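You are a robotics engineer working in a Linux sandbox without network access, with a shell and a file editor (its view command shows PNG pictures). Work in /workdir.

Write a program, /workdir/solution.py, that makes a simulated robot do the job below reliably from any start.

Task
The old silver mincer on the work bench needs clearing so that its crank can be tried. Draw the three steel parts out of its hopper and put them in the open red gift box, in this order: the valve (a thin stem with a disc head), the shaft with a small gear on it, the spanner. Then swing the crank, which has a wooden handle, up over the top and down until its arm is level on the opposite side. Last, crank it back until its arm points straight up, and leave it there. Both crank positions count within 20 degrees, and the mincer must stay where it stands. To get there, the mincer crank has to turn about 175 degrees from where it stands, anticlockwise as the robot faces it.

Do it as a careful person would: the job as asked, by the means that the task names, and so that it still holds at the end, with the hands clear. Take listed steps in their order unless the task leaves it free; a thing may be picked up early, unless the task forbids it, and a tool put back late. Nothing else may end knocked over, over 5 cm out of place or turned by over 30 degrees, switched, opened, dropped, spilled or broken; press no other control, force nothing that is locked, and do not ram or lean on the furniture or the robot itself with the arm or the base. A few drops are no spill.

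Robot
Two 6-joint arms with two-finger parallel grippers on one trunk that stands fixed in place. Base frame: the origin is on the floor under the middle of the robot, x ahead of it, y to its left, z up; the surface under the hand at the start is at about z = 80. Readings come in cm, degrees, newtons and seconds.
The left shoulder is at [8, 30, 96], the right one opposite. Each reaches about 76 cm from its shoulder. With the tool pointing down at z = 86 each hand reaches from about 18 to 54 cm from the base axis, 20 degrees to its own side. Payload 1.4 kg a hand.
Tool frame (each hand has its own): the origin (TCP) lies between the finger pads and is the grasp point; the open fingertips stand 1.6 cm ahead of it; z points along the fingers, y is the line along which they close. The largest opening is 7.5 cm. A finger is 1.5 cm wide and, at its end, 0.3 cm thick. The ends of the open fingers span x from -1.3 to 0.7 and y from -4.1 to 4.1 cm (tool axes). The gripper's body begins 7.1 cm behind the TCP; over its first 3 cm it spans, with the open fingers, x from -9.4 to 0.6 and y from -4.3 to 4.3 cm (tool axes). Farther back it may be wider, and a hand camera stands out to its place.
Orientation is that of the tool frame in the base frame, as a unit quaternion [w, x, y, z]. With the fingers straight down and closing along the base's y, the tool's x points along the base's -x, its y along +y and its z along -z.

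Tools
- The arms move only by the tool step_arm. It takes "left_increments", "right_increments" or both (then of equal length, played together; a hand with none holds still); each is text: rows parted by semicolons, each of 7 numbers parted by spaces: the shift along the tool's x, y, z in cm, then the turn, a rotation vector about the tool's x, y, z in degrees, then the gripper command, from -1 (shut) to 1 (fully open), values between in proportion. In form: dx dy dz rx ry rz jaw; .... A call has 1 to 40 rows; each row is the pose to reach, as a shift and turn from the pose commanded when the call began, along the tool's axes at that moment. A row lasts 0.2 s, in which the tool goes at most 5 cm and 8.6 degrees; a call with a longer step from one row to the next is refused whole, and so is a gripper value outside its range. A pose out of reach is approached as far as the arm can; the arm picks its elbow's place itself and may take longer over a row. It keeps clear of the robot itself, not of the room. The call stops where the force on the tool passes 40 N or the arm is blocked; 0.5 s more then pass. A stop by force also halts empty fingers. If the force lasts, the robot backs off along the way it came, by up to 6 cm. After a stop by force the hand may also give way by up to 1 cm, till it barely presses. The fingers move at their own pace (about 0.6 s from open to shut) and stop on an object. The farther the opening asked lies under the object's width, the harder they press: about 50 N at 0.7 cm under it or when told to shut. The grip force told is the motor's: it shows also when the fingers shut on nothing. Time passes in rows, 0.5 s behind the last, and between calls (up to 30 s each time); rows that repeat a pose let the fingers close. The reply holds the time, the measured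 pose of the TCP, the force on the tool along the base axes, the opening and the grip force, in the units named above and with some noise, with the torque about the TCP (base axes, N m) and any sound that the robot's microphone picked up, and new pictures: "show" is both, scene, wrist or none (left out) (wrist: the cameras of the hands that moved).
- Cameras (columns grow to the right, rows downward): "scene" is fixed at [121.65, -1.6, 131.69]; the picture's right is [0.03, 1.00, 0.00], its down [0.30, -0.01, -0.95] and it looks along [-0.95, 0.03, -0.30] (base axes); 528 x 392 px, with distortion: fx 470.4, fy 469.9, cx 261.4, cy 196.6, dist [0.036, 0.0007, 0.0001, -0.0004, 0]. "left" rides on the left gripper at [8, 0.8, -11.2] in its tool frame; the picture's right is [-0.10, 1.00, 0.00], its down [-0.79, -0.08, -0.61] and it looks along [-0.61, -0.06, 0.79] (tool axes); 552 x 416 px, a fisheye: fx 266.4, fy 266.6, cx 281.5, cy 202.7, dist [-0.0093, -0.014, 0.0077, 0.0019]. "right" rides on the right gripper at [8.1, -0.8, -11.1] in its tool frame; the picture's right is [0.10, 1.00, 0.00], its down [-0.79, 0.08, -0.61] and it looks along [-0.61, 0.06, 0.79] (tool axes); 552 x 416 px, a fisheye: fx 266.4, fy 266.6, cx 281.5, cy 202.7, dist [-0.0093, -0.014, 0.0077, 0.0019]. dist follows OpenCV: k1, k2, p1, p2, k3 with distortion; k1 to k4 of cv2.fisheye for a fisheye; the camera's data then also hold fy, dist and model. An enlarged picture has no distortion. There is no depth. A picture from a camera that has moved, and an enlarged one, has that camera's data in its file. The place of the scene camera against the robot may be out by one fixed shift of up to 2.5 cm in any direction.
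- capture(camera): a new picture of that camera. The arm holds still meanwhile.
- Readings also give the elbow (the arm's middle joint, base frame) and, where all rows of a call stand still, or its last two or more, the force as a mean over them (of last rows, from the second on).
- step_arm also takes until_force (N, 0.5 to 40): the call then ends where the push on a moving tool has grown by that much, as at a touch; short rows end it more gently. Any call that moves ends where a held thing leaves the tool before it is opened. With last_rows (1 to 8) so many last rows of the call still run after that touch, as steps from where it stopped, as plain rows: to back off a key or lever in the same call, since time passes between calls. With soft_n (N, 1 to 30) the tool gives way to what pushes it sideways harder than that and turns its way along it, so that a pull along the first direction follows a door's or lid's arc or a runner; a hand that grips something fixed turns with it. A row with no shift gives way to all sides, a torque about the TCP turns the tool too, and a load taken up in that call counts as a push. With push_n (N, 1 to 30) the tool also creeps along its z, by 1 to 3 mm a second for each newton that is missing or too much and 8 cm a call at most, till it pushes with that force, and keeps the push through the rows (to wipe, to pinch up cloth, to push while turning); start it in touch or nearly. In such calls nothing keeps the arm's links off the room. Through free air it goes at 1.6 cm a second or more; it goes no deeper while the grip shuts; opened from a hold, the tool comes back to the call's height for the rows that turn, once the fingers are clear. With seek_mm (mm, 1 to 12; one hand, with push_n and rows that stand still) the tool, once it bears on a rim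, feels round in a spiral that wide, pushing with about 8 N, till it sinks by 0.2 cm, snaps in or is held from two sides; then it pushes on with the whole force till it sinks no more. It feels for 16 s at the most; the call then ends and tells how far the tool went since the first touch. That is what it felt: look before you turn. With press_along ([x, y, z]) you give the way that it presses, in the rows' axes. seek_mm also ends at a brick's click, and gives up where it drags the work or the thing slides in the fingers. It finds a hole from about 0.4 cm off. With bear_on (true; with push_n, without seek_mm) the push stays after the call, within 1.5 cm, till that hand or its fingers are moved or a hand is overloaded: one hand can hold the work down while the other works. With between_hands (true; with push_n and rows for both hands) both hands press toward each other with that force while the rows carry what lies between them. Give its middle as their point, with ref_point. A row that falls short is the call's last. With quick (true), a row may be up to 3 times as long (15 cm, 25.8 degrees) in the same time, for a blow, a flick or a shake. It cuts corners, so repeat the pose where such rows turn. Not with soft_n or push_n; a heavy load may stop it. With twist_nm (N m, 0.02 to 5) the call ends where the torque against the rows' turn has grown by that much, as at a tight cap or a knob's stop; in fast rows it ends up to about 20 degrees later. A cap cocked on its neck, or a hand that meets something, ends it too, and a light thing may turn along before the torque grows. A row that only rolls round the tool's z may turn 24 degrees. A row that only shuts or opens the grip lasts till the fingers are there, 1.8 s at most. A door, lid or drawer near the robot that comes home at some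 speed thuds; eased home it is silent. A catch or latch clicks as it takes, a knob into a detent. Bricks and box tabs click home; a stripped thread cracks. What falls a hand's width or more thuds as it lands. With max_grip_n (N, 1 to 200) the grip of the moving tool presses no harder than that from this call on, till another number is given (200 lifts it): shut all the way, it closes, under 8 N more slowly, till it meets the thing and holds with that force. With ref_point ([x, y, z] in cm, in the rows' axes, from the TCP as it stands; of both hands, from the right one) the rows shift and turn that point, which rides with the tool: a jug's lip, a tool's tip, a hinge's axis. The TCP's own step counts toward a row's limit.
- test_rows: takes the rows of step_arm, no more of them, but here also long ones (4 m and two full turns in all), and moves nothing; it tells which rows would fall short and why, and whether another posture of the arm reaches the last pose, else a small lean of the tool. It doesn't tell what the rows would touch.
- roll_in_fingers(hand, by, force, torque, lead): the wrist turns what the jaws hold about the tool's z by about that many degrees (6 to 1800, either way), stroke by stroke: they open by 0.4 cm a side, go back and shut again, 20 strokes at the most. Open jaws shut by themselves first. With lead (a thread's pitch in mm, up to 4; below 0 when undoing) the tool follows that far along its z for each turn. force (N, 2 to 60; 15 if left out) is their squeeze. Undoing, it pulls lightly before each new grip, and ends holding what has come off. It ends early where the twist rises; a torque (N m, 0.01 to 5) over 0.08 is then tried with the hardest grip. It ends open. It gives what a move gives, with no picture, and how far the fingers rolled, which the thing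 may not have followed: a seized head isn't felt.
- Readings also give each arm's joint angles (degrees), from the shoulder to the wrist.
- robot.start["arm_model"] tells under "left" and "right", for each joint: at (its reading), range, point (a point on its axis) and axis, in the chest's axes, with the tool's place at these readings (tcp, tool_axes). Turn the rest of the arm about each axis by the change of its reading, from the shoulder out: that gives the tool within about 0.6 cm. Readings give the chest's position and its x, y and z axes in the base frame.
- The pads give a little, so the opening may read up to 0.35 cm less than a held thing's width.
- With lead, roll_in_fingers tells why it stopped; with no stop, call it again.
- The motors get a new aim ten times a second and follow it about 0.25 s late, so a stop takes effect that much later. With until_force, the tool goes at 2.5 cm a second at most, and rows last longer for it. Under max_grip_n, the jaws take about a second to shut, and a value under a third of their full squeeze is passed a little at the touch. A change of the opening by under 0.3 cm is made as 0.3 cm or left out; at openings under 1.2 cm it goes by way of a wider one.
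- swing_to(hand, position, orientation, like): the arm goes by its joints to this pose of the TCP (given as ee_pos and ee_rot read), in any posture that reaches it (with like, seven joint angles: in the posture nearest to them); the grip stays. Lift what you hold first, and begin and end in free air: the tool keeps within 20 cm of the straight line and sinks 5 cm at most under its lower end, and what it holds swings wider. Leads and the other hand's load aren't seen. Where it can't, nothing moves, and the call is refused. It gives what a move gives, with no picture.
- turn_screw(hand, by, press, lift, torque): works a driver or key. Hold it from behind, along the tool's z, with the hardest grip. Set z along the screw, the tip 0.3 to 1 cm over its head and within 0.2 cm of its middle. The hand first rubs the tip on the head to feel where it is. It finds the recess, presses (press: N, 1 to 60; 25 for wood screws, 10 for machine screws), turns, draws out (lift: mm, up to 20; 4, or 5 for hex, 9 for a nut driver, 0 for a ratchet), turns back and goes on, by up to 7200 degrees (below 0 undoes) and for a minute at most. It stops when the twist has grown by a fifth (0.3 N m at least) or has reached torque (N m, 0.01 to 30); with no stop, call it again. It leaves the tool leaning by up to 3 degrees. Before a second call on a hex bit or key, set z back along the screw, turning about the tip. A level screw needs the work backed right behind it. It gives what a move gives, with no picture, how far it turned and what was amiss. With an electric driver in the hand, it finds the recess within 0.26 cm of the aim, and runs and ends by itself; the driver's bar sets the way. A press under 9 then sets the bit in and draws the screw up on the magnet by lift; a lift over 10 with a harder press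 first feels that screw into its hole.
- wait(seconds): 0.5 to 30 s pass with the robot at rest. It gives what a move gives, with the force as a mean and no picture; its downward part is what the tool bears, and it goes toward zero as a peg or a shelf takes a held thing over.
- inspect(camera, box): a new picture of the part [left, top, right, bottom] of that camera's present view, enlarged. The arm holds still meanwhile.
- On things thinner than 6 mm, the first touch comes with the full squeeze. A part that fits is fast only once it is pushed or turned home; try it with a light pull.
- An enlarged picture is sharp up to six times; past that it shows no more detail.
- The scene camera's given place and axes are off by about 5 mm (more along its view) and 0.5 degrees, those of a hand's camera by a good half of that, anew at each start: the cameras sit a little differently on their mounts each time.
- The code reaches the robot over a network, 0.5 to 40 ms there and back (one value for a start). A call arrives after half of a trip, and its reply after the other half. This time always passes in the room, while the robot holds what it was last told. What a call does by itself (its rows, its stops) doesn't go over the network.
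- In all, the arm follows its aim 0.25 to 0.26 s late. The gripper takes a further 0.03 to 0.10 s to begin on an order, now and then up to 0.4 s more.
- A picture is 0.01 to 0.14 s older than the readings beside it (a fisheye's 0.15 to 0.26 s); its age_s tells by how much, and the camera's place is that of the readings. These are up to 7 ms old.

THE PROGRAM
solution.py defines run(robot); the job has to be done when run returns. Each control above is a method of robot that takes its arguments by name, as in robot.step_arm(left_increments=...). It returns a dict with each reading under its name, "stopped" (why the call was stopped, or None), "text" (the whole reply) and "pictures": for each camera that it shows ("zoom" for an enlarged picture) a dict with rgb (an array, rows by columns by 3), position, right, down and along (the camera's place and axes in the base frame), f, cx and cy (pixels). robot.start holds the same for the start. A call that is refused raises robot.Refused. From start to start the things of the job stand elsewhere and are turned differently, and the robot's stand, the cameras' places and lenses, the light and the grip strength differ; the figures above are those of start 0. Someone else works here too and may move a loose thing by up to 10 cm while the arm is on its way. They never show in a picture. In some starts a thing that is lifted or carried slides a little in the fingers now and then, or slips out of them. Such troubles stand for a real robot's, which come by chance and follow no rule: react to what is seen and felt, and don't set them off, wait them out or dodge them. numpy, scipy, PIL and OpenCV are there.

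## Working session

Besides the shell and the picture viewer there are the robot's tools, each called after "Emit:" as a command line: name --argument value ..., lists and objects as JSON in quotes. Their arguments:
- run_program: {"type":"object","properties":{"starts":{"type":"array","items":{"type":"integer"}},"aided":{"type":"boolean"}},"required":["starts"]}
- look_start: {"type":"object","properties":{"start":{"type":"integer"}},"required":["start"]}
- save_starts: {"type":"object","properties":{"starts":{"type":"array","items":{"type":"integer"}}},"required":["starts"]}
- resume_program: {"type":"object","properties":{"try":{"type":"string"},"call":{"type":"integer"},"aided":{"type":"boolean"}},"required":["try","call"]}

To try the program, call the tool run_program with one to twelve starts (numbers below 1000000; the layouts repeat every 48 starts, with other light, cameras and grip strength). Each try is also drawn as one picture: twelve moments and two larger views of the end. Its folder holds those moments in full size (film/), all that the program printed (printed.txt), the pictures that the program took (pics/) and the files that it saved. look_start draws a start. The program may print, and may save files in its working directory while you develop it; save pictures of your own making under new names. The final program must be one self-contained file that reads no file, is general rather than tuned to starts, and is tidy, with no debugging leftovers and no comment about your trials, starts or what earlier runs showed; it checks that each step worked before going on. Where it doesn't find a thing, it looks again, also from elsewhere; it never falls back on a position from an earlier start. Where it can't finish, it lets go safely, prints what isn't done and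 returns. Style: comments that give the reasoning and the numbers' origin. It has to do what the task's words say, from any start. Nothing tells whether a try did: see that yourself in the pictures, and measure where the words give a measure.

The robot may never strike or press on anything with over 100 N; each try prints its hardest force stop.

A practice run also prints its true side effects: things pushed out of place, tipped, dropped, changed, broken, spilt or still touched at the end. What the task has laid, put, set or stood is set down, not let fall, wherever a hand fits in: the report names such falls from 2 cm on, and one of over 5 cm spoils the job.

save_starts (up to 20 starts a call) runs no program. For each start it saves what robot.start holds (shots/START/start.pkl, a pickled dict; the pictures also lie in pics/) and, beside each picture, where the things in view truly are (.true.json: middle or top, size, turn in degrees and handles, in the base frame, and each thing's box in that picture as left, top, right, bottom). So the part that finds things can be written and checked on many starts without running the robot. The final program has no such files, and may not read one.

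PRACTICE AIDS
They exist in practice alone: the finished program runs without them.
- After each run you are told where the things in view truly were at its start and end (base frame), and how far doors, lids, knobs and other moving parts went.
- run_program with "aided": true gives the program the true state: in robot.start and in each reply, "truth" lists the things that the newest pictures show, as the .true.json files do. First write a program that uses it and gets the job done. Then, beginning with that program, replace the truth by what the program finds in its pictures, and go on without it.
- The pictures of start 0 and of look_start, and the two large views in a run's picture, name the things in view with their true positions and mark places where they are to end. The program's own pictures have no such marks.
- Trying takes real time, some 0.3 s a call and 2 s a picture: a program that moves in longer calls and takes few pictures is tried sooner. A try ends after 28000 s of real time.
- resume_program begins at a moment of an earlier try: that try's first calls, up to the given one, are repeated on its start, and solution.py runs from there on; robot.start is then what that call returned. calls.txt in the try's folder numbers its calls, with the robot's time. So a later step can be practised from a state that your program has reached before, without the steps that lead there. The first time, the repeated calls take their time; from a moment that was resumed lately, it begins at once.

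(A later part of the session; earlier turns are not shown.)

```bash
cd /workdir && cat src/c_things.py src/d_arms.py
```

```text
# -------------------------------------------------------------------- things
# All sizes were measured in enlarged pictures of the things, to about 0.5 mm.

BENCH = 80.0  # height of the bench's top


class Part:
    """A steel part. Its z runs from its middle to the head that stands out of the hopper, its x away
    from the robot through the spanner's flat side."""

    def __init__(self, name, pieces, middle, lean, socket, head, waist, tail_width, rest):
        self.name, self.shape = name, Shape(pieces)
        # The sockets stand in a row that is turned 25 degrees to the mincer, and lean along that row.
        self.seat = pose(middle, rot(Z, -25) @ rot(X, -lean))
        self.bare = [np.maximum(piece, [-np.inf, -np.inf, socket]) for piece in pieces]  # above the socket's mouth
        self.head_at, self.head_width = head  # where the left hand holds it, and how wide it is there
        self.waist_at, self.waist_width = waist  # the same for the right hand
        self.tail_width = tail_width
        # Lying on something level: its middle's height, its slope, and its waist's width as seen from above.
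        self.rests_at, self.slope, self.lying_width = rest


def spanner_pieces():
    jaw = [(3.33, 0.6), (3.33, 1.17), (4.2, 1.12), (4.9, 0.82), (4.9, 0.6)]
    handle, neck = [(-4.9, 0.44), (1.54, 0.44)], [(1.54, 0.44), (2.69, 1.12), (3.33, 1.17)]
    mirrored = [[(z, -y) for z, y in outline] for outline in (handle, neck, jaw)]
    return [plate(outline, 0.4) for outline in (handle + mirrored[0], neck + mirrored[1], jaw, mirrored[2])]


# The spanner stands close before the valve's stem, so the valve is taken by the rim of its disc: the pads
# begin 0.6 cm below the grasp point, which leaves 0.55 cm both to the rim and to the spanner's jaw.
VALVE = Part("valve", [lathe([(-5.4, 0.27), (3.7, 0.27)]), lathe([(3.7, 0.27), (4.4, 0.45)]),
                       lathe([(4.4, 0.45), (4.87, 0.79)]), lathe([(4.87, 0.79), (5.1, 1.7), (5.4, 1.7)], 20)],
             middle=(8.1, 0.2, 7.1), lean=27, socket=-2.9,
             head=(5.05, 3.4), waist=(0.0, 0.54), tail_width=0.54, rest=(1.0, 7.8, 0.54))
SHAFT = Part("shaft", [lathe([(-5.65, 0.42), (-1.65, 0.42)]), lathe([(-1.65, 0.6), (1.3, 0.6)]),
                       lathe([(-0.71, 1.18), (1.03, 1.18)], 16), lathe([(1.3, 0.36), (4.56, 0.36)]),
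                       lathe([(4.56, 0.44), (5.65, 0.44)])],
             middle=(4.6, -3.3, 7.3), lean=-14.6, socket=-2.9,
             head=(3.4, 0.8), waist=(-0.3, 2.36), tail_width=0.84, rest=(1.15, 0, 2.36))
SPANNER = Part("spanner", spanner_pieces(),
               middle=(6.85, 0.15, 6.8), lean=9, socket=-2.3,
               head=(3.3, 2.34), waist=(-0.7, 0.4), tail_width=0.4, rest=(0.2, 0, 0.88))
PARTS = [VALVE, SHAFT, SPANNER]

# The mincer's frame lies at the crank's pivot, with x along the crank's axis, away from the robot.
PIVOT_HEIGHT = 10.7
HOPPER_TOP = np.array([6.0, -1.0, 6.0])  # the middle of the hopper's mouth and of the parts in it
ALONG_X = pose(R=rot(Y, 90))


def hopper_pieces():
    """The hopper's wall in 24 staves, from its oval, slightly tilted mouth down to the barrel."""
    angles = np.linspace(0, 2 * np.pi, 25)
    circle = np.stack([np.cos(angles), np.sin(angles), 0 * angles], 1)
    mouth = pose([5.84, -0.42, 4.71], rot(Y, -4.1) @ rot(X, -1.6) @ rot(Z, -28.6))
    throat = pose([5.74, -0.54, 1.0], rot(Z, -28.6))
    rings = np.stack([apply(T, circle * [a - wall, b - wall, 0])
                      for T, a, b in ((mouth, 3.7, 4.81), (throat, 2.94, 3.9)) for wall in (0, 0.3)], 1)
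    return [rings[i:i + 2].reshape(-1, 3) for i in range(24)]


BODY = hopper_pieces() + placed(ALONG_X, [lathe(profile, 16) for profile in (
    [(-0.72, 1.39), (0.47, 1.39)], [(0.5, 1.06), (1.45, 1.06)],  # hub and neck
    [(1.45, 1.68), (2.2, 2.32), (3.5, 2.89), (10.5, 2.9)], [(10.55, 3.41), (13.15, 3.41)])])  # barrel and ring
# The four-legged foot and the strands at the outlet are only kept clear of, so rough hulls will do.
FOOT = [lathe([(-PIVOT_HEIGHT, 5.5), (-2.5, 2)]) + 6.3 * X, block((13, -3.5, -PIVOT_HEIGHT), (20.5, 3.5, 3))]

# The crank's angle counts from level on the robot's right, up over the top (90) to level on its left (180).
CRANK_RADIUS = 17.28
CRANK_AT_REST = 5.7
HANDLE_TIP = -9.17
HANDLE_WIDTH = 2.34
CRANK_MIDDLE = np.array([-3.0, -12, 0])
CRANK = placed(pose([0, -CRANK_RADIUS, 0]) @ ALONG_X, [
    lathe([(HANDLE_TIP, 0.7), (-8, 1.09), (-6.5, 1.17), (-5, 1.17), (-3, 1.01), (-1.42, 0.81)], 16),
    lathe([(-1.42, 1.14), (-0.64, 1.14)], 16)]) + [
    np.vstack([block((-0.29, 0, -1.03), (0.11, 0, 1.03)),
               block((-1.17, -CRANK_RADIUS, -0.49), (-0.77, -CRANK_RADIUS, 0.49))])]


def crank_turn(angle):
    return pose(R=rot(X, -angle))


# The gift box's frame lies on the bench under its middle.
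BOX_HALF, BOX_WALL, BOX_HEIGHT, BOX_FLOOR = 6.55, 0.25, 9.7, 0.7
BOX = Shape([block((BOX_HALF - BOX_WALL, -BOX_HALF, 0), (BOX_HALF, BOX_HALF, BOX_HEIGHT)) @ rot(Z, turn).T
             for turn in (0, 90, 180, 270)])

# A finger is a wedge with one flat side at x = 0.58; its sections are (z, x of the slanting side, thickness).
FINGER = [(1.4, -0.53, 0.27), (0.5, -1.34, 0.37), (-1.5, -2.95, 0.76), (-4.2, -5.2, 1.9),
          (-4.8, -9.4, 2.7), (-6.3, -9.4, 2.7)]
PALM = [block((-9.4, -4.3, -9), (0.6, 4.3, -6.3)), lathe([(-17, 3), (-9, 3)], 8) - 4.41 * X]
CAMERA = [block((-1.5, -1.3, -12.8), (8, 1.3, -11.8)), block((7.2, -2, -14.1), (10.6, 2, -10.7))]


def finger_pieces(opening, sections=FINGER, margin=0.0):
    rings = [block((x - margin, opening / 2 - margin, z + margin), (0.58 + margin, opening / 2 + t + margin, z))
             for z, x, t in sections]
    return [np.vstack(pair) * [1, side, 1] for side in (1, -1) for pair in zip(rings, rings[1:])]


def fingertips(opening):
    """The last 5 cm of the fingers, whose outline is plain, and a screen for all that lies behind them."""
    return Shape(finger_pieces(opening, FINGER[:4])), Shape([block((-12, -9, -9), (1, 9, -3.6))] + PALM)


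# ---------------------------------------------------------------------- arms
# Links and limits are those of robot.start["arm_model"], the limits drawn in by 2 degrees.

UPPER_ARM, FOREARM, WRIST = 26.39, 25.23, 7.4
WRIST_TO_TCP = np.array([4.41, 0, 16.62])
ZEROS = np.array([0, 90, 13.76, 76.29, 0, 0])  # the joints' readings with the arm stretched out level
LOWEST, HIGHEST = np.array([-148, -88, 2, -88, -88, -118]), np.array([148, 118, 175, 88, 88, 118])


class Trouble(Exception):
    """A step has gone wrong, or can't be done as things stand."""


def solve_joints(base, T):
    """Joint angles for one or many tool poses, and by how many cm the arm could stretch farther."""
    R = T[..., :3, :3]
    wrist = T[..., :3, 3] - R @ WRIST_TO_TCP - base
    heading = np.arctan2(wrist[..., 1], wrist[..., 0])
    ahead = np.stack([np.cos(heading), np.sin(heading), 0 * heading], -1)
    x_side, y_side, z_side = ((R[..., k] * np.cross(Z, ahead)).sum(-1) for k in range(3))
    tilt = np.arctan2((R[..., 2] * ahead).sum(-1), -R[..., 2, 2])
    out = np.hypot(wrist[..., 0], wrist[..., 1]) - 2 - WRIST * np.sin(tilt)
    up = wrist[..., 2] + WRIST * np.cos(tilt)
    span = np.hypot(out, up)
    bend = np.arccos(((span ** 2 - UPPER_ARM ** 2 - FOREARM ** 2) / (2 * UPPER_ARM * FOREARM)).clip(-1, 1))
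    rise = np.arctan2(up, out) + np.arctan2(FOREARM * np.sin(bend), UPPER_ARM + FOREARM * np.cos(bend))
    angles = [heading, -rise, bend, rise - bend - tilt, np.arcsin(z_side.clip(-1, 1)), np.arctan2(x_side, y_side)]
    return np.degrees(np.stack(angles, -1)) + ZEROS, UPPER_ARM + FOREARM - span


def joint_places(base, joints):
    """Where the elbow and the wrist's two joints are."""
    heading, drop, bend, nod = (joints - ZEROS)[:4]
    slopes = np.radians(np.cumsum([drop, bend, nod + 90]))
    links = np.stack([np.cos(slopes), 0 * slopes, -np.sin(slopes)], 1) * [[UPPER_ARM], [FOREARM], [WRIST]]
    return base + (2 * X + np.cumsum(links, 0)) @ rot(Z, heading).T


def tool_pose(base, joints):
    heading, drop, bend, nod, side, roll = joints - ZEROS
    R = rot(Z, heading) @ rot(Y, drop + bend + nod) @ rot(X, side) @ pointing(0, 0, roll)
    return pose(joint_places(base, joints)[2] + R @ WRIST_TO_TCP, R)


class Belief:
    """A Kalman filter over everything that the pictures tell about, in named groups of numbers.

    The hands lie up to 2 cm and 6 degrees from their readings. One constant offset for each joint explains
    that to about 0.2 cm and 0.7 degrees; the rest, the play, holds only near one posture. Every sight of a
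    known shape tells something about both."""

    PLAY = 0.5  # degrees in each joint

    def __init__(self):
        sizes = {"left": 6, "right": 6, "left play": 6, "right play": 6,  # joint offsets
                 "mincer": 4, "box": 4,  # x, y, z, heading
                 "crank": 1, "part": 6}  # its angle; shift and turn of the part in hand or about to be taken
        ends = np.cumsum(list(sizes.values()))
        self.slots = {name: slice(end - size, end) for (name, size), end in zip(sizes.items(), ends)}
        self.state, self.covariance = np.zeros(ends[-1]), np.zeros((ends[-1], ends[-1]))
        for side in ("left", "right"):
            self.reset(side, 0, [0.7, 2.2, 2.5, 3, 1.8, 3])
            self.reset(side + " play", 0, self.PLAY)

    def __getitem__(self, name):
        return self.state[self.slots[name]]

    def scale(self, name, factor):
        slot = self.slots[name]
        self.state[slot] *= factor
        self.covariance[slot] *= factor
        self.covariance[:, slot] *= factor

    def loosen(self, name, deviations):
        slot = self.slots[name]
        self.covariance[slot, slot] += np.diag(np.square(deviations) * np.ones(len(self[name])))

    def reset(self, name, values, deviations):
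        self.scale(name, 0)
        self.state[self.slots[name]] = values
        self.loosen(name, deviations)

    def travel(self, side, degrees):
        """What was learnt about an arm's play fades over some 40 degrees of its joints' travel."""
        kept = np.exp(-degrees / 40)
        self.scale(side + " play", kept)
        self.loosen(side + " play", self.PLAY * np.sqrt(1 - kept ** 2))

    def standing(self, name):
        return pose(self[name][:3], rot(Z, self[name][3]))

    def stand(self, name, T, height, shift, turn):
        self.reset(name, [*T[:2, 3], height, turn_of(T[:3, :3])[2]], [shift, shift, 0.2, turn])

    def effect(self, place, centre):
        """How each number of the state nudges the pose that the function place gives."""
        before, columns = place(), []
        for i in range(len(self.state)):
            self.state[i] += 0.01
            columns.append(nudge_between(before, place(), centre) / 0.01)
            self.state[i] -= 0.01
        return np.array(columns).T

    def learn(self, J, doubt, match):
        gain = self.covariance @ J.T @ inv(doubt)
        self.state += gain @ match.d
        self.covariance -= gain @ (doubt - match.covariance) @ gain.T


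class Arm:
    """One arm, steered in true poses: its readings corrected by the belief."""

    def __init__(self, robot, side, belief):
        self.robot, self.side, self.belief = robot, side, belief
        self.base = np.array([6, 30 if side == "left" else -30, 96])
        # The place of rest lies before the bench's edge, and outside the other arm's room.
        self.rest = pose([36, 30 if side == "left" else -42, 108], pointing(-10, 45))
        self.reply = self.reading = self.joints = self.width = None
        self.note(robot.start)
        self.opening, self.laden = 7.5, False
        self.aim = self.joints  # the joint angles last commanded
        self.way = np.zeros(6)  # the direction in which each joint last turned
        self.sag = np.zeros(6)  # how far each joint gives under the load
        self.lens = View(robot.start["pictures"][side], inv(self.reading))  # the camera in the tool's frame
        self.mount = np.eye(4)
        self.calibrate_camera(robot.start["pictures"][side])

    def note(self, reply):
        w, x, y, z = reply[self.side + "_ee_rot"]
        self.reading = pose(reply[self.side + "_ee_pos"], Rotation.from_quat([x, y, z, w]).as_matrix())
        self.reply, self.joints = reply, solve_joints(self.base, self.reading)[0]
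        self.width = reply[self.side + "_width"]

    @property
    def offsets(self):
        return self.belief[self.side] + self.belief[self.side + " play"]

    @property
    def pose(self):
        return tool_pose(self.base, self.joints + self.offsets)

    def slack(self, T):
        """How well poses are in reach, in cm of stretch or 8 degrees to a joint's limit; below 0 they aren't."""
        joints, spare = solve_joints(self.base, np.asarray(T))
        joints = joints - self.offsets
        return np.minimum(spare, np.minimum(joints - LOWEST, HIGHEST - joints).min(-1) / 8)

    @staticmethod
    def friction(joints):
        """By how many degrees each joint stops short of its aim; the shoulder's grows with its load."""
        drop, bend = np.radians(joints - ZEROS)[1:3]
        out = UPPER_ARM * np.cos(drop) + FOREARM * np.cos(drop + bend)
        return np.array([0.17, max(0.3, 0.019 * out), 0.55, 0.5, 0.33, 0.25])

    def send(self, aims, **options):
        """Commands joint angles row by row. Tells whether all rows were in reach."""
        before, poses = self.joints, [tool_pose(self.base, self.aim)]
        for aim in aims:
            poses += line(poses[-1], tool_pose(self.base, aim), 4.8, 8.3)  # a row may go 5 cm and 8.6 degrees
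        for first in range(0, len(poses) - 1, 40):
            rows = [inv(poses[first]) @ T for T in poses[first + 1:first + 41]]
            text = ";".join(" ".join("%.4f" % value for value in (*T[:3, 3], *turn_of(T[:3, :3]),
                                                                  self.opening / 3.75 - 1)) for T in rows)
            self.note(self.robot.step_arm(**{self.side + "_increments": text}, **options))
            stopped, short = self.reply["stopped"], "out of reach" in self.reply["text"]
            if stopped or short:
                break
        self.belief.travel(self.side, norm(self.joints - before))
        self.aim = aims[-1]
        if stopped or short:  # the next rows count from where the arm is; a row that fell short keeps its lead
            self.aim, self.way = self.joints + (0 if stopped else (self.aim - self.joints).clip(-3, 3)), np.zeros(6)
        if stopped:
            self.note(self.robot.wait(seconds=1))  # fingers that have lost their part need time to shut
        if self.laden and self.width < 0.1:
            self.laden = False
            raise Trouble("the part has slipped out of the %s hand" % self.side)
        if stopped:
            raise Trouble(stopped)
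        return not short

    def follow(self, path):
        """Goes through true poses, each joint led by its friction and sag so that it ends where it should."""
        at = start = self.joints
        lead, aims = self.aim - at, []
        for goal in solve_joints(self.base, np.array(path))[0] - self.offsets:
            turning, far = np.abs(goal - at) > 0.1, np.abs(goal - start) > 2
            way = np.where(turning, np.sign(goal - at), self.way)
            # A joint that goes on a little the same way keeps the lead that it has just proved to need.
            # One that turns back a little gets less than its friction, as falling short is easier to mend.
            fresh = self.sag + way * self.friction(goal) * np.where(far, 1, 0.7)
            lead = np.where(far | (way != self.way), fresh, lead)
            at, self.way = np.where(turning, goal, at), way
            aims.append(at + lead)
            aims[-1][2] = max(aims[-1][2], ZEROS[2] + 3)  # the elbow never goes through its straight place
        if not self.send(aims):
            return
        given = self.aim - self.joints - self.way * self.friction(self.joints)
        if norm(self.joints - start) > 10:  # no load here gives 2 degrees: more than that is a miscounted aim
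            self.aim = self.aim - given + given.clip(-2, 2)
        self.sag += np.where(self.way * (self.joints - start) > 0.3, 0.5 * (given.clip(-2, 2) - self.sag), 0)

    def way_between(self, start, goal, step):
        """The straight way; where that leaves the reach, the joints' own way, which doesn't."""
        path = line(start, goal, step)
        if self.slack(path).min() > 0:
            return path
        ends = solve_joints(self.base, np.array([start, goal]))[0]
        return [tool_pose(self.base, joints) for joints in np.linspace(*ends, len(path) + 1)[1:]]

    def move(self, goal, step=3.0, within=np.inf):
        """Goes straight to goal, step cm a row, and corrects itself until it is within so many cm."""
        if self.slack(goal) < -0.7:
            raise Trouble("a pose is out of the %s arm's reach" % self.side)
        self.follow(self.way_between(self.pose, goal, step))
        for _ in range(5):
            if norm(self.pose[:3, 3] - goal[:3, 3]) > within:
                self.follow([goal])

    def grip(self, opening, **options):
        self.opening, self.laden = min(opening, 7.5), False
        self.send([self.aim], **options)

    def shut_on(self, width, force=200):
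        """Shuts the fingers. Tells whether they stand at a thing's width; the pads give by up to 0.35 cm."""
        self.grip(0, max_grip_n=force)
        return max(width - 0.6, 0.1) < self.width < width + 0.4

    def way_back(self, T):
        """The way from a pose among the things to the place of rest: first back along the fingers."""
        clear = next((backed(T, by) for by in (12, 8, 4) if self.slack(backed(T, by)) > 0.3), T)
        return line(T, clear, 1.5) + self.way_between(clear, self.rest, 3)

    def withdraw(self):
        """Lets go of anything but a carried part, and takes the hand to its place of rest."""
        if not self.laden:
            self.grip(self.width + 2)  # no wider while things may stand close by
        if norm(self.pose[:3, 3] - self.rest[:3, 3]) > 3:
            self.follow(self.way_back(self.pose))
        if not self.laden:
            self.grip(7.5)

    def calibrate_camera(self, picture):
        """The camera sits some 3 mm and 0.3 degrees from its given place; the fingertips show where."""
        view = View(picture, inv(self.reading))
        tips, roots = fingertips(self.width)
        match = fit(view, tips, np.eye(4), view.eye, spread(0.28, 0.3, view.eye), [(roots, np.eye(4))], draws=2500)
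        if match.quality > 0.3:
            self.mount = inv(match.pose)

    def look(self, points=None, margin=1.5):
        """A new picture, enlarged to the given points with a margin in cm."""
        if points is None:
            picture = self.robot.capture(camera=self.side)["pictures"][self.side]
        else:
            local = apply(inv(self.pose @ self.mount), points)
            pixels = self.lens.project(local)
            rim = margin * self.lens.focal[0] / norm(local.mean(0) - self.lens.eye)
            size = np.array(self.lens.rgb.shape[1::-1])
            low = (pixels.min(0) - rim).clip(0, size - 60)
            high = (pixels.max(0) + rim).clip(low + 60, size)
            picture = self.robot.inspect(camera=self.side, box=[int(v) for v in (*low, *high)])["pictures"]["zoom"]
        return View(picture, self.pose @ self.mount @ inv(self.reading))

    def screen(self):
        """The hand, as it hides things from a camera."""
        return Shape(finger_pieces(self.width, margin=0.12) + PALM), self.pose

    def sight(self, view, shape, place, centre, screens=(), good=0.3, **options):
        """Looks in this hand's view for a shape near the pose that the function place gives, and learns from
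        it. Tells whether it was found. centre is a point in the shape's frame, about the middle of what shows."""
        view.pose = self.pose @ self.mount @ self.lens.pose
        centre = apply(place(), centre)
        J = self.belief.effect(place, centre) - self.belief.effect(lambda: self.pose, centre)
        doubt = J @ self.belief.covariance @ J.T + spread(0.08, 0.5, centre)  # the shapes' own faults
        match = fit(view, shape, place(), centre, doubt, [self.screen(), *screens], **options)
        if match.quality < good or match.count < 40:
            return False
        self.belief.learn(J, doubt, match)
        return True
```

```bash
cd /workdir && cat src/e_plan.py
```

```text
# ------------------------------------------------------------------ planning

LEFT_AXES = np.array([[0, 0, 1], [0, 1, 0], [-1, 0, 0]], float)  # fingers along a part's x, camera toward its tail
LEAD = 26  # tilted by so much, the hand's lopsided body stands squarely over its fingers and fits into the box


def left_hold(part):
    """The left tool's pose in the part's frame."""
    return pose([0, 0, part.head_at], LEFT_AXES)


def right_hold(at, lead):
    """The right tool's pose in a part's frame: a quarter turn round it from the left's, clear of that hand,
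    and with the part's head lead degrees ahead."""
    return pose([0, 0, at], rot(Z, 90) @ LEFT_AXES @ rot(Y, -lead))


def corner_gap(a, b):
    """Signed distance from the quarter plane where a and b are both below zero."""
    return np.hypot(np.maximum(a, 0), np.maximum(b, 0)) + np.minimum(np.maximum(a, b), 0)


def rod_gap(points, a, b, radius):
    """Distance of points from a round rod that goes from a to b."""
    along = ((points - a) @ (b - a) / ((b - a) @ (b - a))).clip(0, 1)
    return norm(points - a - along[..., None] * (b - a), axis=-1) - radius


def mincer_rods(mincer, angle):
    """The mincer, roughly, as rods: handle, arm, barrel, and hopper with its parts and feet."""
    end = apply(crank_turn(angle), [0, -CRANK_RADIUS, 0])
    rods = [(end + (HANDLE_TIP + 0.8) * X, end - X, 1.2), (end - X, 0 * X, 1.1), (2 * X, 11 * X, 3.5),
            ([6, 0, -8], [7, 0, 9], 5.5)]
    return [(apply(mincer, a), apply(mincer, b), radius) for a, b, radius in rods]


def tool_poses(settings):
    """Poses from rows of x, y, z, heading, tilt, and a lean about the level line of that heading."""
    T = np.tile(np.eye(4), (len(settings), 1, 1))
    T[:, :3, :3] = Rotation.from_euler("ZXY", settings[:, [3, 5, 4]] * [1, 1, -1], degrees=True).as_matrix()
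    T[:, :3, :3] = T[:, :3, :3] @ pointing(0, 0)
    T[:, :3, 3] = settings[:, :3]
    return T


def climb(merit, start, scatter, rounds, draws=120):
    """Random search: each round draws settings like the best fifth of the last. Gives the best and its merit."""
    rng = np.random.default_rng(0)
    best, covariance = start, np.diag(np.square(scatter))
    for _ in range(rounds):
        tries = np.vstack([best, rng.multivariate_normal(best, covariance, draws)])
        merits = merit(tries)
        steps = tries[np.argsort(-merits)[:draws // 5]] - best
        best, covariance = best + steps[0], 0.4 * covariance + 0.6 * steps.T @ steps / len(steps)
    return best, merits.max()


class Laying:
    """The search for a way to lay a part, held at a given pose in the tool, on the box's floor.

    A part is only 1.3 cm shorter than the box is wide, the crank may stand over the box, and a far box can
    only be reached with the hand tilted toward its near wall. So the poses with the most room are searched,
    as settings for tool_poses in the box's frame."""

    def __init__(self, arm, part, held, opening, box, laid, rods):
        self.arm, self.part, self.held, self.box = arm, part, held, box
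        inner = np.vstack([apply(held, part.shape.wire(1.0)), Shape(finger_pieces(opening) + PALM).wire(1.0)])
        outer = Shape(CAMERA).wire(1.0)  # the camera stays outside the box, the rest inside its walls
        self.points = np.float32(np.vstack([inner, outer]))
        self.outward = np.float32(np.r_[-np.ones(len(inner)), np.ones(len(outer))])
        rods = [(np.float32(apply(inv(box), a)), np.float32(apply(inv(box), b)), radius) for a, b, radius in rods]
        self.rods = [rod for rod in rods if rod_gap(10 * Z, *rod) < 25]
        self.laid = [apply(T, [-5 * Z, 5 * Z]) for T in laid]
        self.bearing = bearing(apply(inv(box), arm.base), 0 * Z)

    def survey(self, settings):
        """The room to all sides, which is below zero where the arm doesn't reach, and the lowest point's height."""
        T = tool_poses(settings)
        moved = self.points @ np.float32(T[:, :3, :3].transpose(0, 2, 1)) + np.float32(T[:, None, :3, 3])
        beyond = np.abs(moved[..., :2]).max(-1) - BOX_HALF + BOX_WALL / 2
        gaps = [corner_gap(self.outward * beyond - BOX_WALL / 2, moved[..., 2] - BOX_HEIGHT).min(1)]
        gaps += [rod_gap(moved, *rod).min(1) - 0.2 for rod in self.rods]  # the crank's place is less sure
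        return np.min(gaps + [2 * self.arm.slack(self.box @ T)], axis=0), moved[..., 2].min(1)

    def lowered(self, settings):
        """The settings with z counted from where the hand or the part comes within 0.2 cm of the floor."""
        lowest = (tool_poses(settings)[:, 2, :3] @ self.points.T).min(1)
        return np.c_[settings[:, :2], BOX_FLOOR + 0.2 - lowest + np.abs(settings[:, 2]), settings[:, 3:]]

    def merit(self, settings):
        """Room beyond 1 cm is worth little. Next come a fall of under 2 cm, and fingertips that don't come down
        on the parts laid before."""
        settings = self.lowered(settings)
        room = self.survey(settings)[0]
        fall = (tool_poses(settings) @ self.held)[:, 2, 3] - BOX_FLOOR - self.part.rests_at
        twist = np.abs(settings[:, 3] - self.bearing) + np.abs(settings[:, 5])
        merit = np.minimum(room, 1 + 0.1 * (room - 1)) - 0.002 * twist
        merit -= 0.05 * fall + 0.1 * np.maximum(fall - 1.5, 0) + 3 * np.maximum(fall - 4, 0)
        return merit + sum(0.1 * np.minimum(rod_gap(settings[:, :3], a, b, 0) - 2.5, 0) for a, b in self.laid)

    def way_up(self, end):
        """The way out of the box and past the crank, 1.5 cm a step, and the least room on it.
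        A dozen ways are followed at once, since the roomiest at first may end under the handle."""
        rng = np.random.default_rng(0)
        scatter = np.array([0.45, 0.45, 0, 3, 3, 3])
        ways, least, costs = end[None, None], self.survey(end[None])[0], np.zeros(1)
        while self.survey(ways[0, -1:])[1][0] < BOX_HEIGHT + 5.5:  # the handle ends 4 cm over the rim
            parents = np.arange(240) % len(ways)
            changes = rng.standard_normal((240, 6)).clip(-2, 2) * np.linspace(0, 1.5, 240)[:, None] * (scatter > 0)
            steps = changes * scatter + [0, 0, 1.5, 0, 0, 0]
            halfway, room = (self.survey(ways[parents, -1] + share * steps)[0] for share in (0.5, 1))
            least = np.min([least[parents], halfway, room], axis=0)
            costs = costs[parents] + 0.015 * (changes ** 2).sum(1) - 0.2 * np.minimum(room, 2)
            kept = np.argsort(costs - 3 * np.minimum(least, 1))[:12]
            ways = np.concatenate([ways[parents], (ways[parents, -1] + steps)[:, None]], 1)[kept]
            least, costs = least[kept], costs[kept]
        return ways[0], least[0]

    def best(self):
        """Settings from the box's floor up to over it, and their merit; None where there is no way."""
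        ends = []
        for heading in self.bearing + np.arange(-75, 76, 25):
            start = np.r_[-(pointing(heading, LEAD) @ self.held[:3, 3])[:2], 0, heading, LEAD, 0]
            ends.append(climb(self.merit, start, [1.5, 1.5, 0.5, 10, 8, 12], 14))
        found, worth = None, -np.inf
        for settings, merit in sorted(ends, key=lambda end: -end[1]):
            end = self.lowered(settings[None])
            room = self.survey(end)[0][0]
            if room > 0.3 and merit > worth + 0.05:
                way, least = self.way_up(end[0])
                merit -= min(room, 1) - min(least, 1)
                if least > 0.3 and merit > worth:
                    found, worth = way, merit
        return found, worth


def room_for(arm, poses, points, obstacles):
    """The least room that some points of the tool, and the forearm, have at these poses; below zero where
    they don't fit or the arm doesn't reach."""
    poses = np.array(poses)
    places = np.array([joint_places(arm.base, joints) for joints in solve_joints(arm.base, poses)[0]])
    links = np.vstack([np.linspace(places[:, k], places[:, k + 1], 8).reshape(-1, 3) for k in (0, 1)])
    moved = points @ poses[:, :3, :3].transpose(0, 2, 1) + poses[:, None, :3, 3]
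    behind_fingers = moved[:, points[:, 2] < -5]  # only the fingers and the part may touch the bench
    return min(obstacles.distance(moved).min(), obstacles.distance(links).min() - 3.5,  # the links' half thickness
               behind_fingers[..., 2].min() - BENCH, 2 * arm.slack(poses).min())


def roomiest(arm, poses, merits, points, obstacles):
    """Of many tool poses, the one whose merit and room on the way back add up to most; None where none has room."""
    best, worth = None, -np.inf
    reached = np.flatnonzero((arm.slack(poses) > 0.2) & np.isfinite(merits))
    for i in reached[np.argsort(-merits[reached])][:150]:
        if merits[i] + 1 > worth:  # room counts up to 1 cm
            room = room_for(arm, [poses[i], *arm.way_back(poses[i])[1::2]], points, obstacles)
            if room > 0.2 and merits[i] + min(room, 1) > worth:
                best, worth = poses[i], merits[i] + min(room, 1)
    return best


def hand_points(opening):
    return Shape(finger_pieces(opening) + PALM + CAMERA).wire(1.5)


def bench_grasp(arm, part, T, obstacles):
    """A tool pose that takes a part by its waist where it lies on the bench at T, or None.

    The fingertips come down to the bench. The hand is best tilted along the part as it has to be in the box;
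    it may lean sideways only as far as the higher finger still reaches below the part's middle."""
    axis = T[:3, 2] * [1, 1, 0]
    middle = apply(T, part.waist_at * Z)
    heading = bearing(0 * axis, axis)
    settings = np.array([[*middle, heading + turn, tilt, lean] for turn, tilt, lean
                         in product((0, 180), range(2, 45, 6), range(-32, 33, 4))])
    poses = tool_poses(settings)
    opened, shut = (np.array([finger_pieces(width, FINGER[:2])[k] @ poses[:, 2, :3].T for k in (0, 1)]).min(1)
                    for width in (part.lying_width + 2, part.lying_width))  # each finger's lowest point
    floor = BENCH + min(part.rests_at - 0.4, 0.3)  # for the flat spanner the tips have to press on the bench
    rise = np.maximum(floor - middle[2] - opened.min(0), 0)
    poses[:, :3, 3] += poses[:, :3, 2] * (rise / poses[:, 2, 2])[:, None]
    below = -(shut.max(0) + rise)
    merits = 2 * np.minimum(below, 0.4) - 0.015 * np.abs(settings[:, 4] - LEAD) - 0.01 * np.abs(settings[:, 5])
    return roomiest(arm, poses, np.where(below > 0, merits, -np.inf), hand_points(part.lying_width + 2), obstacles)


def bench_place(arm, part, held, mincer, taker, obstacles):
    """A tool pose that lays a held part on the free bench before the mincer, in the taker's reach; or None."""
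    spots = apply(mincer, list(product((-14, -10), range(-12, 21, 4), [0])))
    settings = np.array([[x, y, BENCH, bearing(taker.base, (x, y)) + turn, tilt, 0] for (x, y, _), turn, tilt
                         in product(spots, (0, -30, -60), range(2, 45, 8))])
    poses, carried = tool_poses(settings), apply(held, part.shape.wire(1.0))
    points = np.vstack([carried, hand_points(arm.width + 1.2)])
    poses[:, 2, 3] += 0.1 - (poses[:, 2, :3] @ points.T).min(1)
    poses[:, :2, 3] -= (poses[:, :3, :3] @ held[:3, 3])[:, :2]
    fall = (poses @ held)[:, 2, 3] - BENCH - part.rests_at
    settings[:, 2], settings[:, 4] = BENCH + 1.5, LEAD
    merits = 0.5 * np.minimum(taker.slack(tool_poses(settings)), 2) - 0.5 * fall
    return roomiest(arm, poses, merits, points, obstacles)
```

```bash
cd /workdir && cat src/f_scene.py
```

```text
# ------------------------------------------------------------------- looking

# In the mincer's frame: where the hands look at it from, 6 cm or more before the handle's sweep.
LEFT_POST = pose([-16, 12, 14], pointing(-30, 52))
RIGHT_POST = pose([-16, -14, 16], pointing(30, 52))


def redness(view):
    """The pixels of the gift box's paper; the bench's orange wood has more green than that."""
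    red, rest = view.rgb[..., 0].astype(float), view.rgb[..., 1:].max(2).astype(float)
    return (red - rest > 0.55 * red) & (red > 45)


def box_agreement(view, red, boxes, screens):
    """For each pose of the box, the pixels of its outer walls that are red, less those that aren't and less the
    red ones in its opening, which tells it from shut red things; and the red share of its walls."""
    across, up = np.meshgrid(np.linspace(-5.6, 5.6, 7), np.linspace(1, 8.7, 5))
    wall = np.stack([BOX_HALF + 0 * up, across, up], -1).reshape(-1, 3)
    opening = np.stack([across, 1.4 * (up - 4.85), BOX_HEIGHT + 0 * up], -1).reshape(-1, 3)
    turns = [rot(Z, turn) for turn in (0, 90, 180, 270)]
    points = np.vstack([wall @ R.T for R in turns] + [opening])
    normals = np.repeat([R @ X for R in turns] + [Z], len(wall), axis=0)
    is_wall = normals[:, 2] == 0
    points = points @ boxes[:, :3, :3].transpose(0, 2, 1) + boxes[:, None, :3, 3]
    sight = view.eye - points
    area = np.maximum(((normals @ boxes[:, :3, :3].transpose(0, 2, 1)) * sight).sum(2), 0) / norm(sight, axis=2) ** 3
    pixels = view.project(points)
    area *= view.read(view.open_pixels(BENCH, screens), pixels)
    seen_red = area * view.read(red, pixels)
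    good, whole = seen_red[:, is_wall].sum(1), area[:, is_wall].sum(1)
    return good - 0.7 * (whole - good) - seen_red[:, ~is_wall].sum(1), good / (whole + 1e-9)


def loose_poses(spots, slopes, along, away, rng):
    """A part's poses at random headings, with its point along z at the spots and its x about along away."""
    headings, slopes = rng.uniform(0, 2 * np.pi, len(spots)), np.radians(slopes) * np.ones(len(spots))
    axes = np.stack([np.cos(slopes) * np.cos(headings), np.cos(slopes) * np.sin(headings), np.sin(slopes)], 1)
    sides = unit(np.cross(axes, away))
    T = np.tile(np.eye(4), (len(spots), 1, 1))
    T[:, :3] = np.stack([np.cross(sides, axes), sides, axes, spots - along * axes], -1)
    return T


class Scene:
    """Where the things are believed to be, and the ways to look for them."""

    def __init__(self, robot):
        self.belief, self.rng = Belief(), np.random.default_rng(0)
        self.left, self.right = (Arm(robot, side, self.belief) for side in ("left", "right"))
        self.belief.reset("crank", CRANK_AT_REST, 1)
        self.seats = {part: part.seat for part in PARTS}  # the parts in the hopper, in the mincer's frame
        self.laid = {}  # the parts in the box, in its frame
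        self.part = self.anchor = self.nominal = None

    def mincer(self):
        return self.belief.standing("mincer")

    def box(self):
        return self.belief.standing("box")

    def angle(self):
        return self.belief["crank"][0]

    def crank(self):
        return self.mincer() @ crank_turn(self.angle())

    def track(self, part, anchor, nominal, shift, turn):
        """Follows a part from now on, at the pose nominal in the frame that the function anchor gives.
        It may be shifted and turned from there by so much along and about that frame's axes."""
        self.part, self.anchor, self.nominal = part, anchor, nominal
        self.belief.reset("part", 0, [*shift, *turn])

    def track_loose(self, part, T, shift=(1, 1, 0.1), turn=(1, 1, 5)):
        self.track(part, lambda: pose(T[:3, 3]), pose(R=T[:3, :3]), shift, turn)

    def part_pose(self):
        shift, turn = np.split(self.belief["part"], 2)
        return self.anchor() @ pose(shift, rot(turn, norm(turn))) @ self.nominal

    def mincer_pieces(self, crank=True, without=None):
        """The mincer with the parts that are in it, in its own frame."""
        parts = [piece for part, seat in self.seats.items() if part is not without for piece in placed(seat, part.bare)]
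        return BODY + parts + (placed(crank_turn(self.angle()), CRANK) if crank else [])

    def mincer_screen(self, **choice):
        return Shape(self.mincer_pieces(**choice) + FOOT), self.mincer()

    def obstacles(self, without=None):
        mincer = self.mincer_pieces(without=without) + FOOT
        return Shape(placed(self.mincer(), mincer) + [apply(self.box(), BOX.corners)])

    # The mincer and its crank

    def see_mincer(self, arm, view, crank=False, **options):
        """Without the crank as a rule, which may have turned."""
        return arm.sight(view, Shape(self.mincer_pieces(crank)), self.mincer, HOPPER_TOP, **options)

    def check_mincer(self):
        """Tells whether the mincer is about where it was."""
        arm = self.left
        arm.move(self.mincer() @ LEFT_POST)
        self.belief.loosen("mincer", [0.5, 0.5, 0, 2])
        view = arm.look(apply(self.mincer(), np.vstack(self.mincer_pieces(crank=False))), 4)
        return self.see_mincer(arm, view, draws=8000)

    def find_mincer(self):
        """Searches all of the bench that both arms reach, from one place after another."""
        arm, shape = self.left, Shape(self.mincer_pieces())
        for position, heading in (([40, 17, 110], -20), ([40, 4, 112], -12), ([41, 28, 110], -35)):
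            arm.move(pose(position, pointing(heading, 43)))
            view = arm.look()
            guess = pose([60, 5, BENCH + PIVOT_HEIGHT])
            centre = apply(guess, HOPPER_TOP)
            doubt = spread([7, 7, 0.3], [0.1, 0.1, 4], centre) + spread(0.7, 3, centre, arm.pose[:3, 3])
            match = fit(view, shape, guess, centre, doubt, [arm.screen()], draws=40000, finalists=16)
            if match.quality > 0.25:
                self.belief.stand("mincer", match.pose, BENCH + PIVOT_HEIGHT, 3, 4)
                if self.see_mincer(arm, view, crank=True, draws=12000, good=0.25) and self.check_mincer():
                    return
        raise Trouble("the mincer isn't found")

    def see_crank(self, arm, view, **options):
        return arm.sight(view, Shape(CRANK), self.crank, CRANK_MIDDLE, [self.mincer_screen(crank=False)], **options)

    def find_crank(self, arm):
        """Only friction holds the crank, and a jolt lets it sink. So it is looked for near its last angle,
        and failing that at all angles that the bench leaves it."""
        view, shape, screens = arm.look(), Shape(CRANK), [arm.screen(), self.mincer_screen(crank=False)]

        def score(angle):
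            T = self.mincer() @ crank_turn(angle)
            centre = apply(T, CRANK_MIDDLE)
            doubt = spread(0.4, 1, centre) + spread(0, [4, 0, 0], centre, T[:3, 3], T[:3, :3])
            return fit(view, shape, T, centre, doubt, screens, draws=600, finalists=2).score

        last = self.angle()
        for angles in (last + np.arange(-24, 25, 8), np.arange(-30, 211, 8)):
            self.belief.reset("crank", max(angles, key=score), 5)
            if self.see_crank(arm, view, good=0.35):
                return
        self.belief.reset("crank", last, 5)
        raise Trouble("the crank isn't found")

    # The gift box

    def see_box(self, view):
        return self.right.sight(view, BOX, self.box, 6 * Z, [self.mincer_screen()], good=0.4)

    def check_box(self):
        """Someone may have moved the box. Tells whether it is about where it was."""
        arm = self.right
        self.belief.loosen("box", [1.2, 1.2, 0, 5])
        view = arm.look()
        if not self.see_box(view):
            return False
        if norm(apply(self.crank(), [-5, -CRANK_RADIUS, 0]) - apply(self.box(), BOX_HEIGHT * Z)) < 16:
            self.belief.loosen("crank", 1)  # the hand has to pass close by the handle
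            self.see_crank(arm, view)
        return True

    def search_box(self):
        """Tries the box at all places near something red that is in the right arm's reach."""
        arm = self.right
        view = arm.look()
        red = redness(view)
        spots = view.on_level(np.argwhere(red)[:, ::-1], BENCH + BOX_HEIGHT / 2)
        spots = spots[norm(spots - arm.base, axis=1) < 85, :2]
        spots, counts = np.unique((spots / 3).round() * 3, axis=0, return_counts=True)
        grid = np.array([spot for spot in product(np.arange(20, 90, 1.5), np.arange(-80, 30, 1.5))
                         if (norm(spots[counts > 10] - spot, axis=1) < 8).any()])
        if not len(grid):
            return False
        boxes = np.array([pose([x, y, BENCH], R) for R in [rot(Z, turn) for turn in range(0, 90, 10)] for x, y in grid])
        agreement, share = box_agreement(view, red, boxes, [arm.screen(), self.mincer_screen()])
        self.belief.stand("box", boxes[agreement.argmax()], BENCH, 2, 6)
        return share[agreement.argmax()] > 0.55 and self.see_box(view)

    def find_box(self):
        for position, heading in (([40, -30, 108], 0), ([42, -16, 110], -10), ([40, -42, 108], 15)):
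            self.right.move(pose(position, pointing(heading, 34)))
            if self.search_box():
                return
        raise Trouble("the gift box isn't found")

    # The part that is tracked

    def see_seated(self):
        """Looks at the hopper and then at the part in it. A part that is missed there has to be searched for."""
        arm, part = self.left, self.part
        around = [apply(each.seat, np.vstack(each.bare)) for each in PARTS] + [HOPPER_TOP + [[0, 5, -3], [0, -5, -3]]]
        view = arm.look(apply(self.mincer(), np.vstack(around + [apply(self.seats[part], part.head_at * Z)])))
        if not self.see_mincer(arm, view):
            raise Trouble("the mincer isn't where it was")
        if not arm.sight(view, Shape(part.bare), self.part_pose, part.head_at * Z,
                         [self.mincer_screen(without=part)], draws=1000, finalists=4):
            del self.seats[part]
            raise Trouble("the %s isn't where it was in the hopper" % part.name)

    def close_up(self, arm):
        return arm.look(apply(self.part_pose(), self.part.shape.corners), 2.5)

    def see_loose(self, arm):
        screens = [self.mincer_screen(), (BOX, self.box())]
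        return arm.sight(self.close_up(arm), self.part.shape, self.part_pose, 0 * Z, screens)

    def see_held(self, arm, other):
        """Looks at the part between the hands. The other hand's fingertips show where that hand truly is."""
        view, (tips, roots) = self.close_up(arm), fingertips(other.width)
        arm.sight(view, tips, lambda: other.pose, 0 * Z, [(roots, other.pose), (self.part.shape, self.part_pose())])
        return arm.sight(view, self.part.shape, self.part_pose, 0 * Z, [other.screen()])

    def see_near_end(self):
        """The direction in which the right camera sees the nearer end of the part in its hand. It sees the part
        nearly end on, which is too little to measure it by but shows well whether it has slid."""
        arm, view, T = self.right, self.close_up(self.right), self.part_pose()
        doubt = spread([0.6, 0.1, 0.3], [1.5, 8, 1.5], arm.pose[:3, 3], axes=arm.pose[:3, :3])
        match = fit(view, self.part.shape, T, arm.pose[:3, 3], doubt, [arm.screen()])
        return unit(min(apply(inv(view.pose) @ match.pose, [5 * Z, -5 * Z]), key=norm))

    # A part that has fallen

    def search_part(self, arm, part, poses, shift, turn):
        """Looks for a part at many poses, and checks the best fit in a picture of its own. The part is tracked
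        there if it is found; the fit may be shifted and turned from a pose by so much."""
        def fit_at(view, T):
            doubt = spread(shift, turn, T[:3, 3])
            return fit(view, part.shape, T, T[:3, 3], doubt, screens, draws=600, finalists=3)

        screens = [arm.screen(), self.mincer_screen(), (BOX, self.box())]
        view = arm.look(poses[::20, :3, 3], 5)
        best = max((fit_at(view, T) for T in likeliest(view, part.shape, poses, screens)), key=lambda m: m.score)
        best = fit_at(arm.look(apply(best.pose, part.shape.corners), 2.5), best.pose)
        if best.quality < 0.4 or best.count < 80:
            return False
        self.track_loose(part, best.pose, shift, turn)
        return True

    def search_level(self, arm, part, frame, half):
        """Looks for a part that lies within a square, half cm to each side of a frame's origin."""
        spots = apply(frame, np.c_[self.rng.uniform(-half, half, (400 * half ** 2, 2)), np.zeros(400 * half ** 2)])
        poses = loose_poses(spots + part.rests_at * Z, part.slope, 0, -Z, self.rng)
        return self.search_part(arm, part, poses, (0.8, 0.8, 0.1), (1.5, 1.5, 5))

    def search_floor(self, part):
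        """Looks for a part in the box, from where the right hand stands over it."""
        found = self.search_level(self.right, part, shifted(self.box(), (BOX_FLOOR + 0.3) * Z), 5)
        if found:
            self.laid[part] = inv(self.box()) @ self.part_pose()
        return found

    def search_box_for(self, part):
        arm, middle = self.right, apply(self.box(), 18 * Z)  # the hand passes 3 cm over the crank there
        for tilt in range(15, 50, 5):
            over = pose(middle, pointing(bearing(arm.base, middle), tilt))
            if arm.slack(over) > 0.3:
                arm.follow(arm.way_back(over)[::-1] + [over])
                found = self.search_floor(part)
                arm.withdraw()
                return found
        return False

    def search_bench(self, arm, spot, part):
        """Looks at the bench about a spot, as steeply as the arm can from above the parts in the hopper.
        Each tilt has the distance that puts the spot 20 degrees off the camera's axis, clear of the fingers."""
        heading = bearing(arm.base, spot)
        for tilt, distance in ((10, 10), (20, 16), (30, 24), (38, 33)):
            above = pose(spot + 28 * Z - distance * rot(Z, heading) @ X, pointing(heading, tilt))
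            if arm.slack(above) > 0.3:
                arm.move(above)
                found = self.search_level(arm, part, pose(spot), 12)
                arm.move(arm.rest)
                return found
        return False

    def search_hopper(self, part):
        """Looks for a part that stands in the hopper at any lean, its tail among the sockets. One view can't
        tell that lean, so both hands look. The part gets a new seat, turned so that the left hand can take it."""
        left, right = self.left, self.right
        left.move(self.mincer() @ LEFT_POST)
        tails = apply(self.mincer(), self.rng.normal(HOPPER_TOP - [0, -0.5, 3.5], [1.8, 2.2, 1.2], (60000, 3)))
        away = unit(tails[0] - left.pose[:3, 3])
        poses = loose_poses(tails, self.rng.uniform(10, 90, len(tails)), -5.3, away, self.rng)
        found = self.search_part(left, part, poses, (1, 1, 1), (8, 8, 8)) and self.see_loose(left)
        if found:
            right.move(self.mincer() @ RIGHT_POST)
            found = self.see_loose(right)
            right.move(right.rest)
        left.move(left.rest)
        if not found:
            return False
        spins = np.arange(0, 360, 180 if part is SPANNER else 15)  # the spanner is taken across its jaw
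        holds = np.array([self.part_pose() @ pose(R=rot(Z, spin)) @ left_hold(part) for spin in spins])
        squareness = holds[:, :3, 2] @ (self.mincer() @ part.seat)[:3, 0]
        hold = roomiest(left, holds, squareness, hand_points(7.5), self.obstacles())
        if hold is None:
            raise Trouble("the %s can't be reached in the hopper" % part.name)
        self.seats[part] = inv(self.mincer()) @ hold @ inv(left_hold(part))
        return True

    def find_part(self, part):
        """Searches the hopper, the box and the bench for a part, beginning near where it was last known to be."""
        last = self.part_pose()[:3, 3]
        over_box = np.abs(apply(inv(self.box()), last)[:2]).max() < BOX_HALF - 1
        places = [(norm(apply(self.mincer(), HOPPER_TOP)[:2] - last[:2]), self.search_hopper),
                  (0 if over_box else 30, self.search_box_for)]
        for x, y in product(self.mincer()[0, 3] + np.array([-12, 6]), range(-48, 43, 18)):
            spot = np.array([x, y, BENCH])
            for rank, arm in enumerate(sorted((self.left, self.right), key=lambda arm: norm(spot - arm.base))):
                places.append((norm(spot[:2] - last[:2]) + 10 * rank, partial(self.search_bench, arm, spot)))
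        if any(search(part) for _, search in sorted(places, key=lambda place: place[0])):
            return
        if not over_box:
            raise Trouble("the %s isn't found" % part.name)
        # It fell over the opening and lies nowhere else, so the near wall or the other parts hide it.
        self.laid[part] = inv(self.box()) @ self.part_pose()
```

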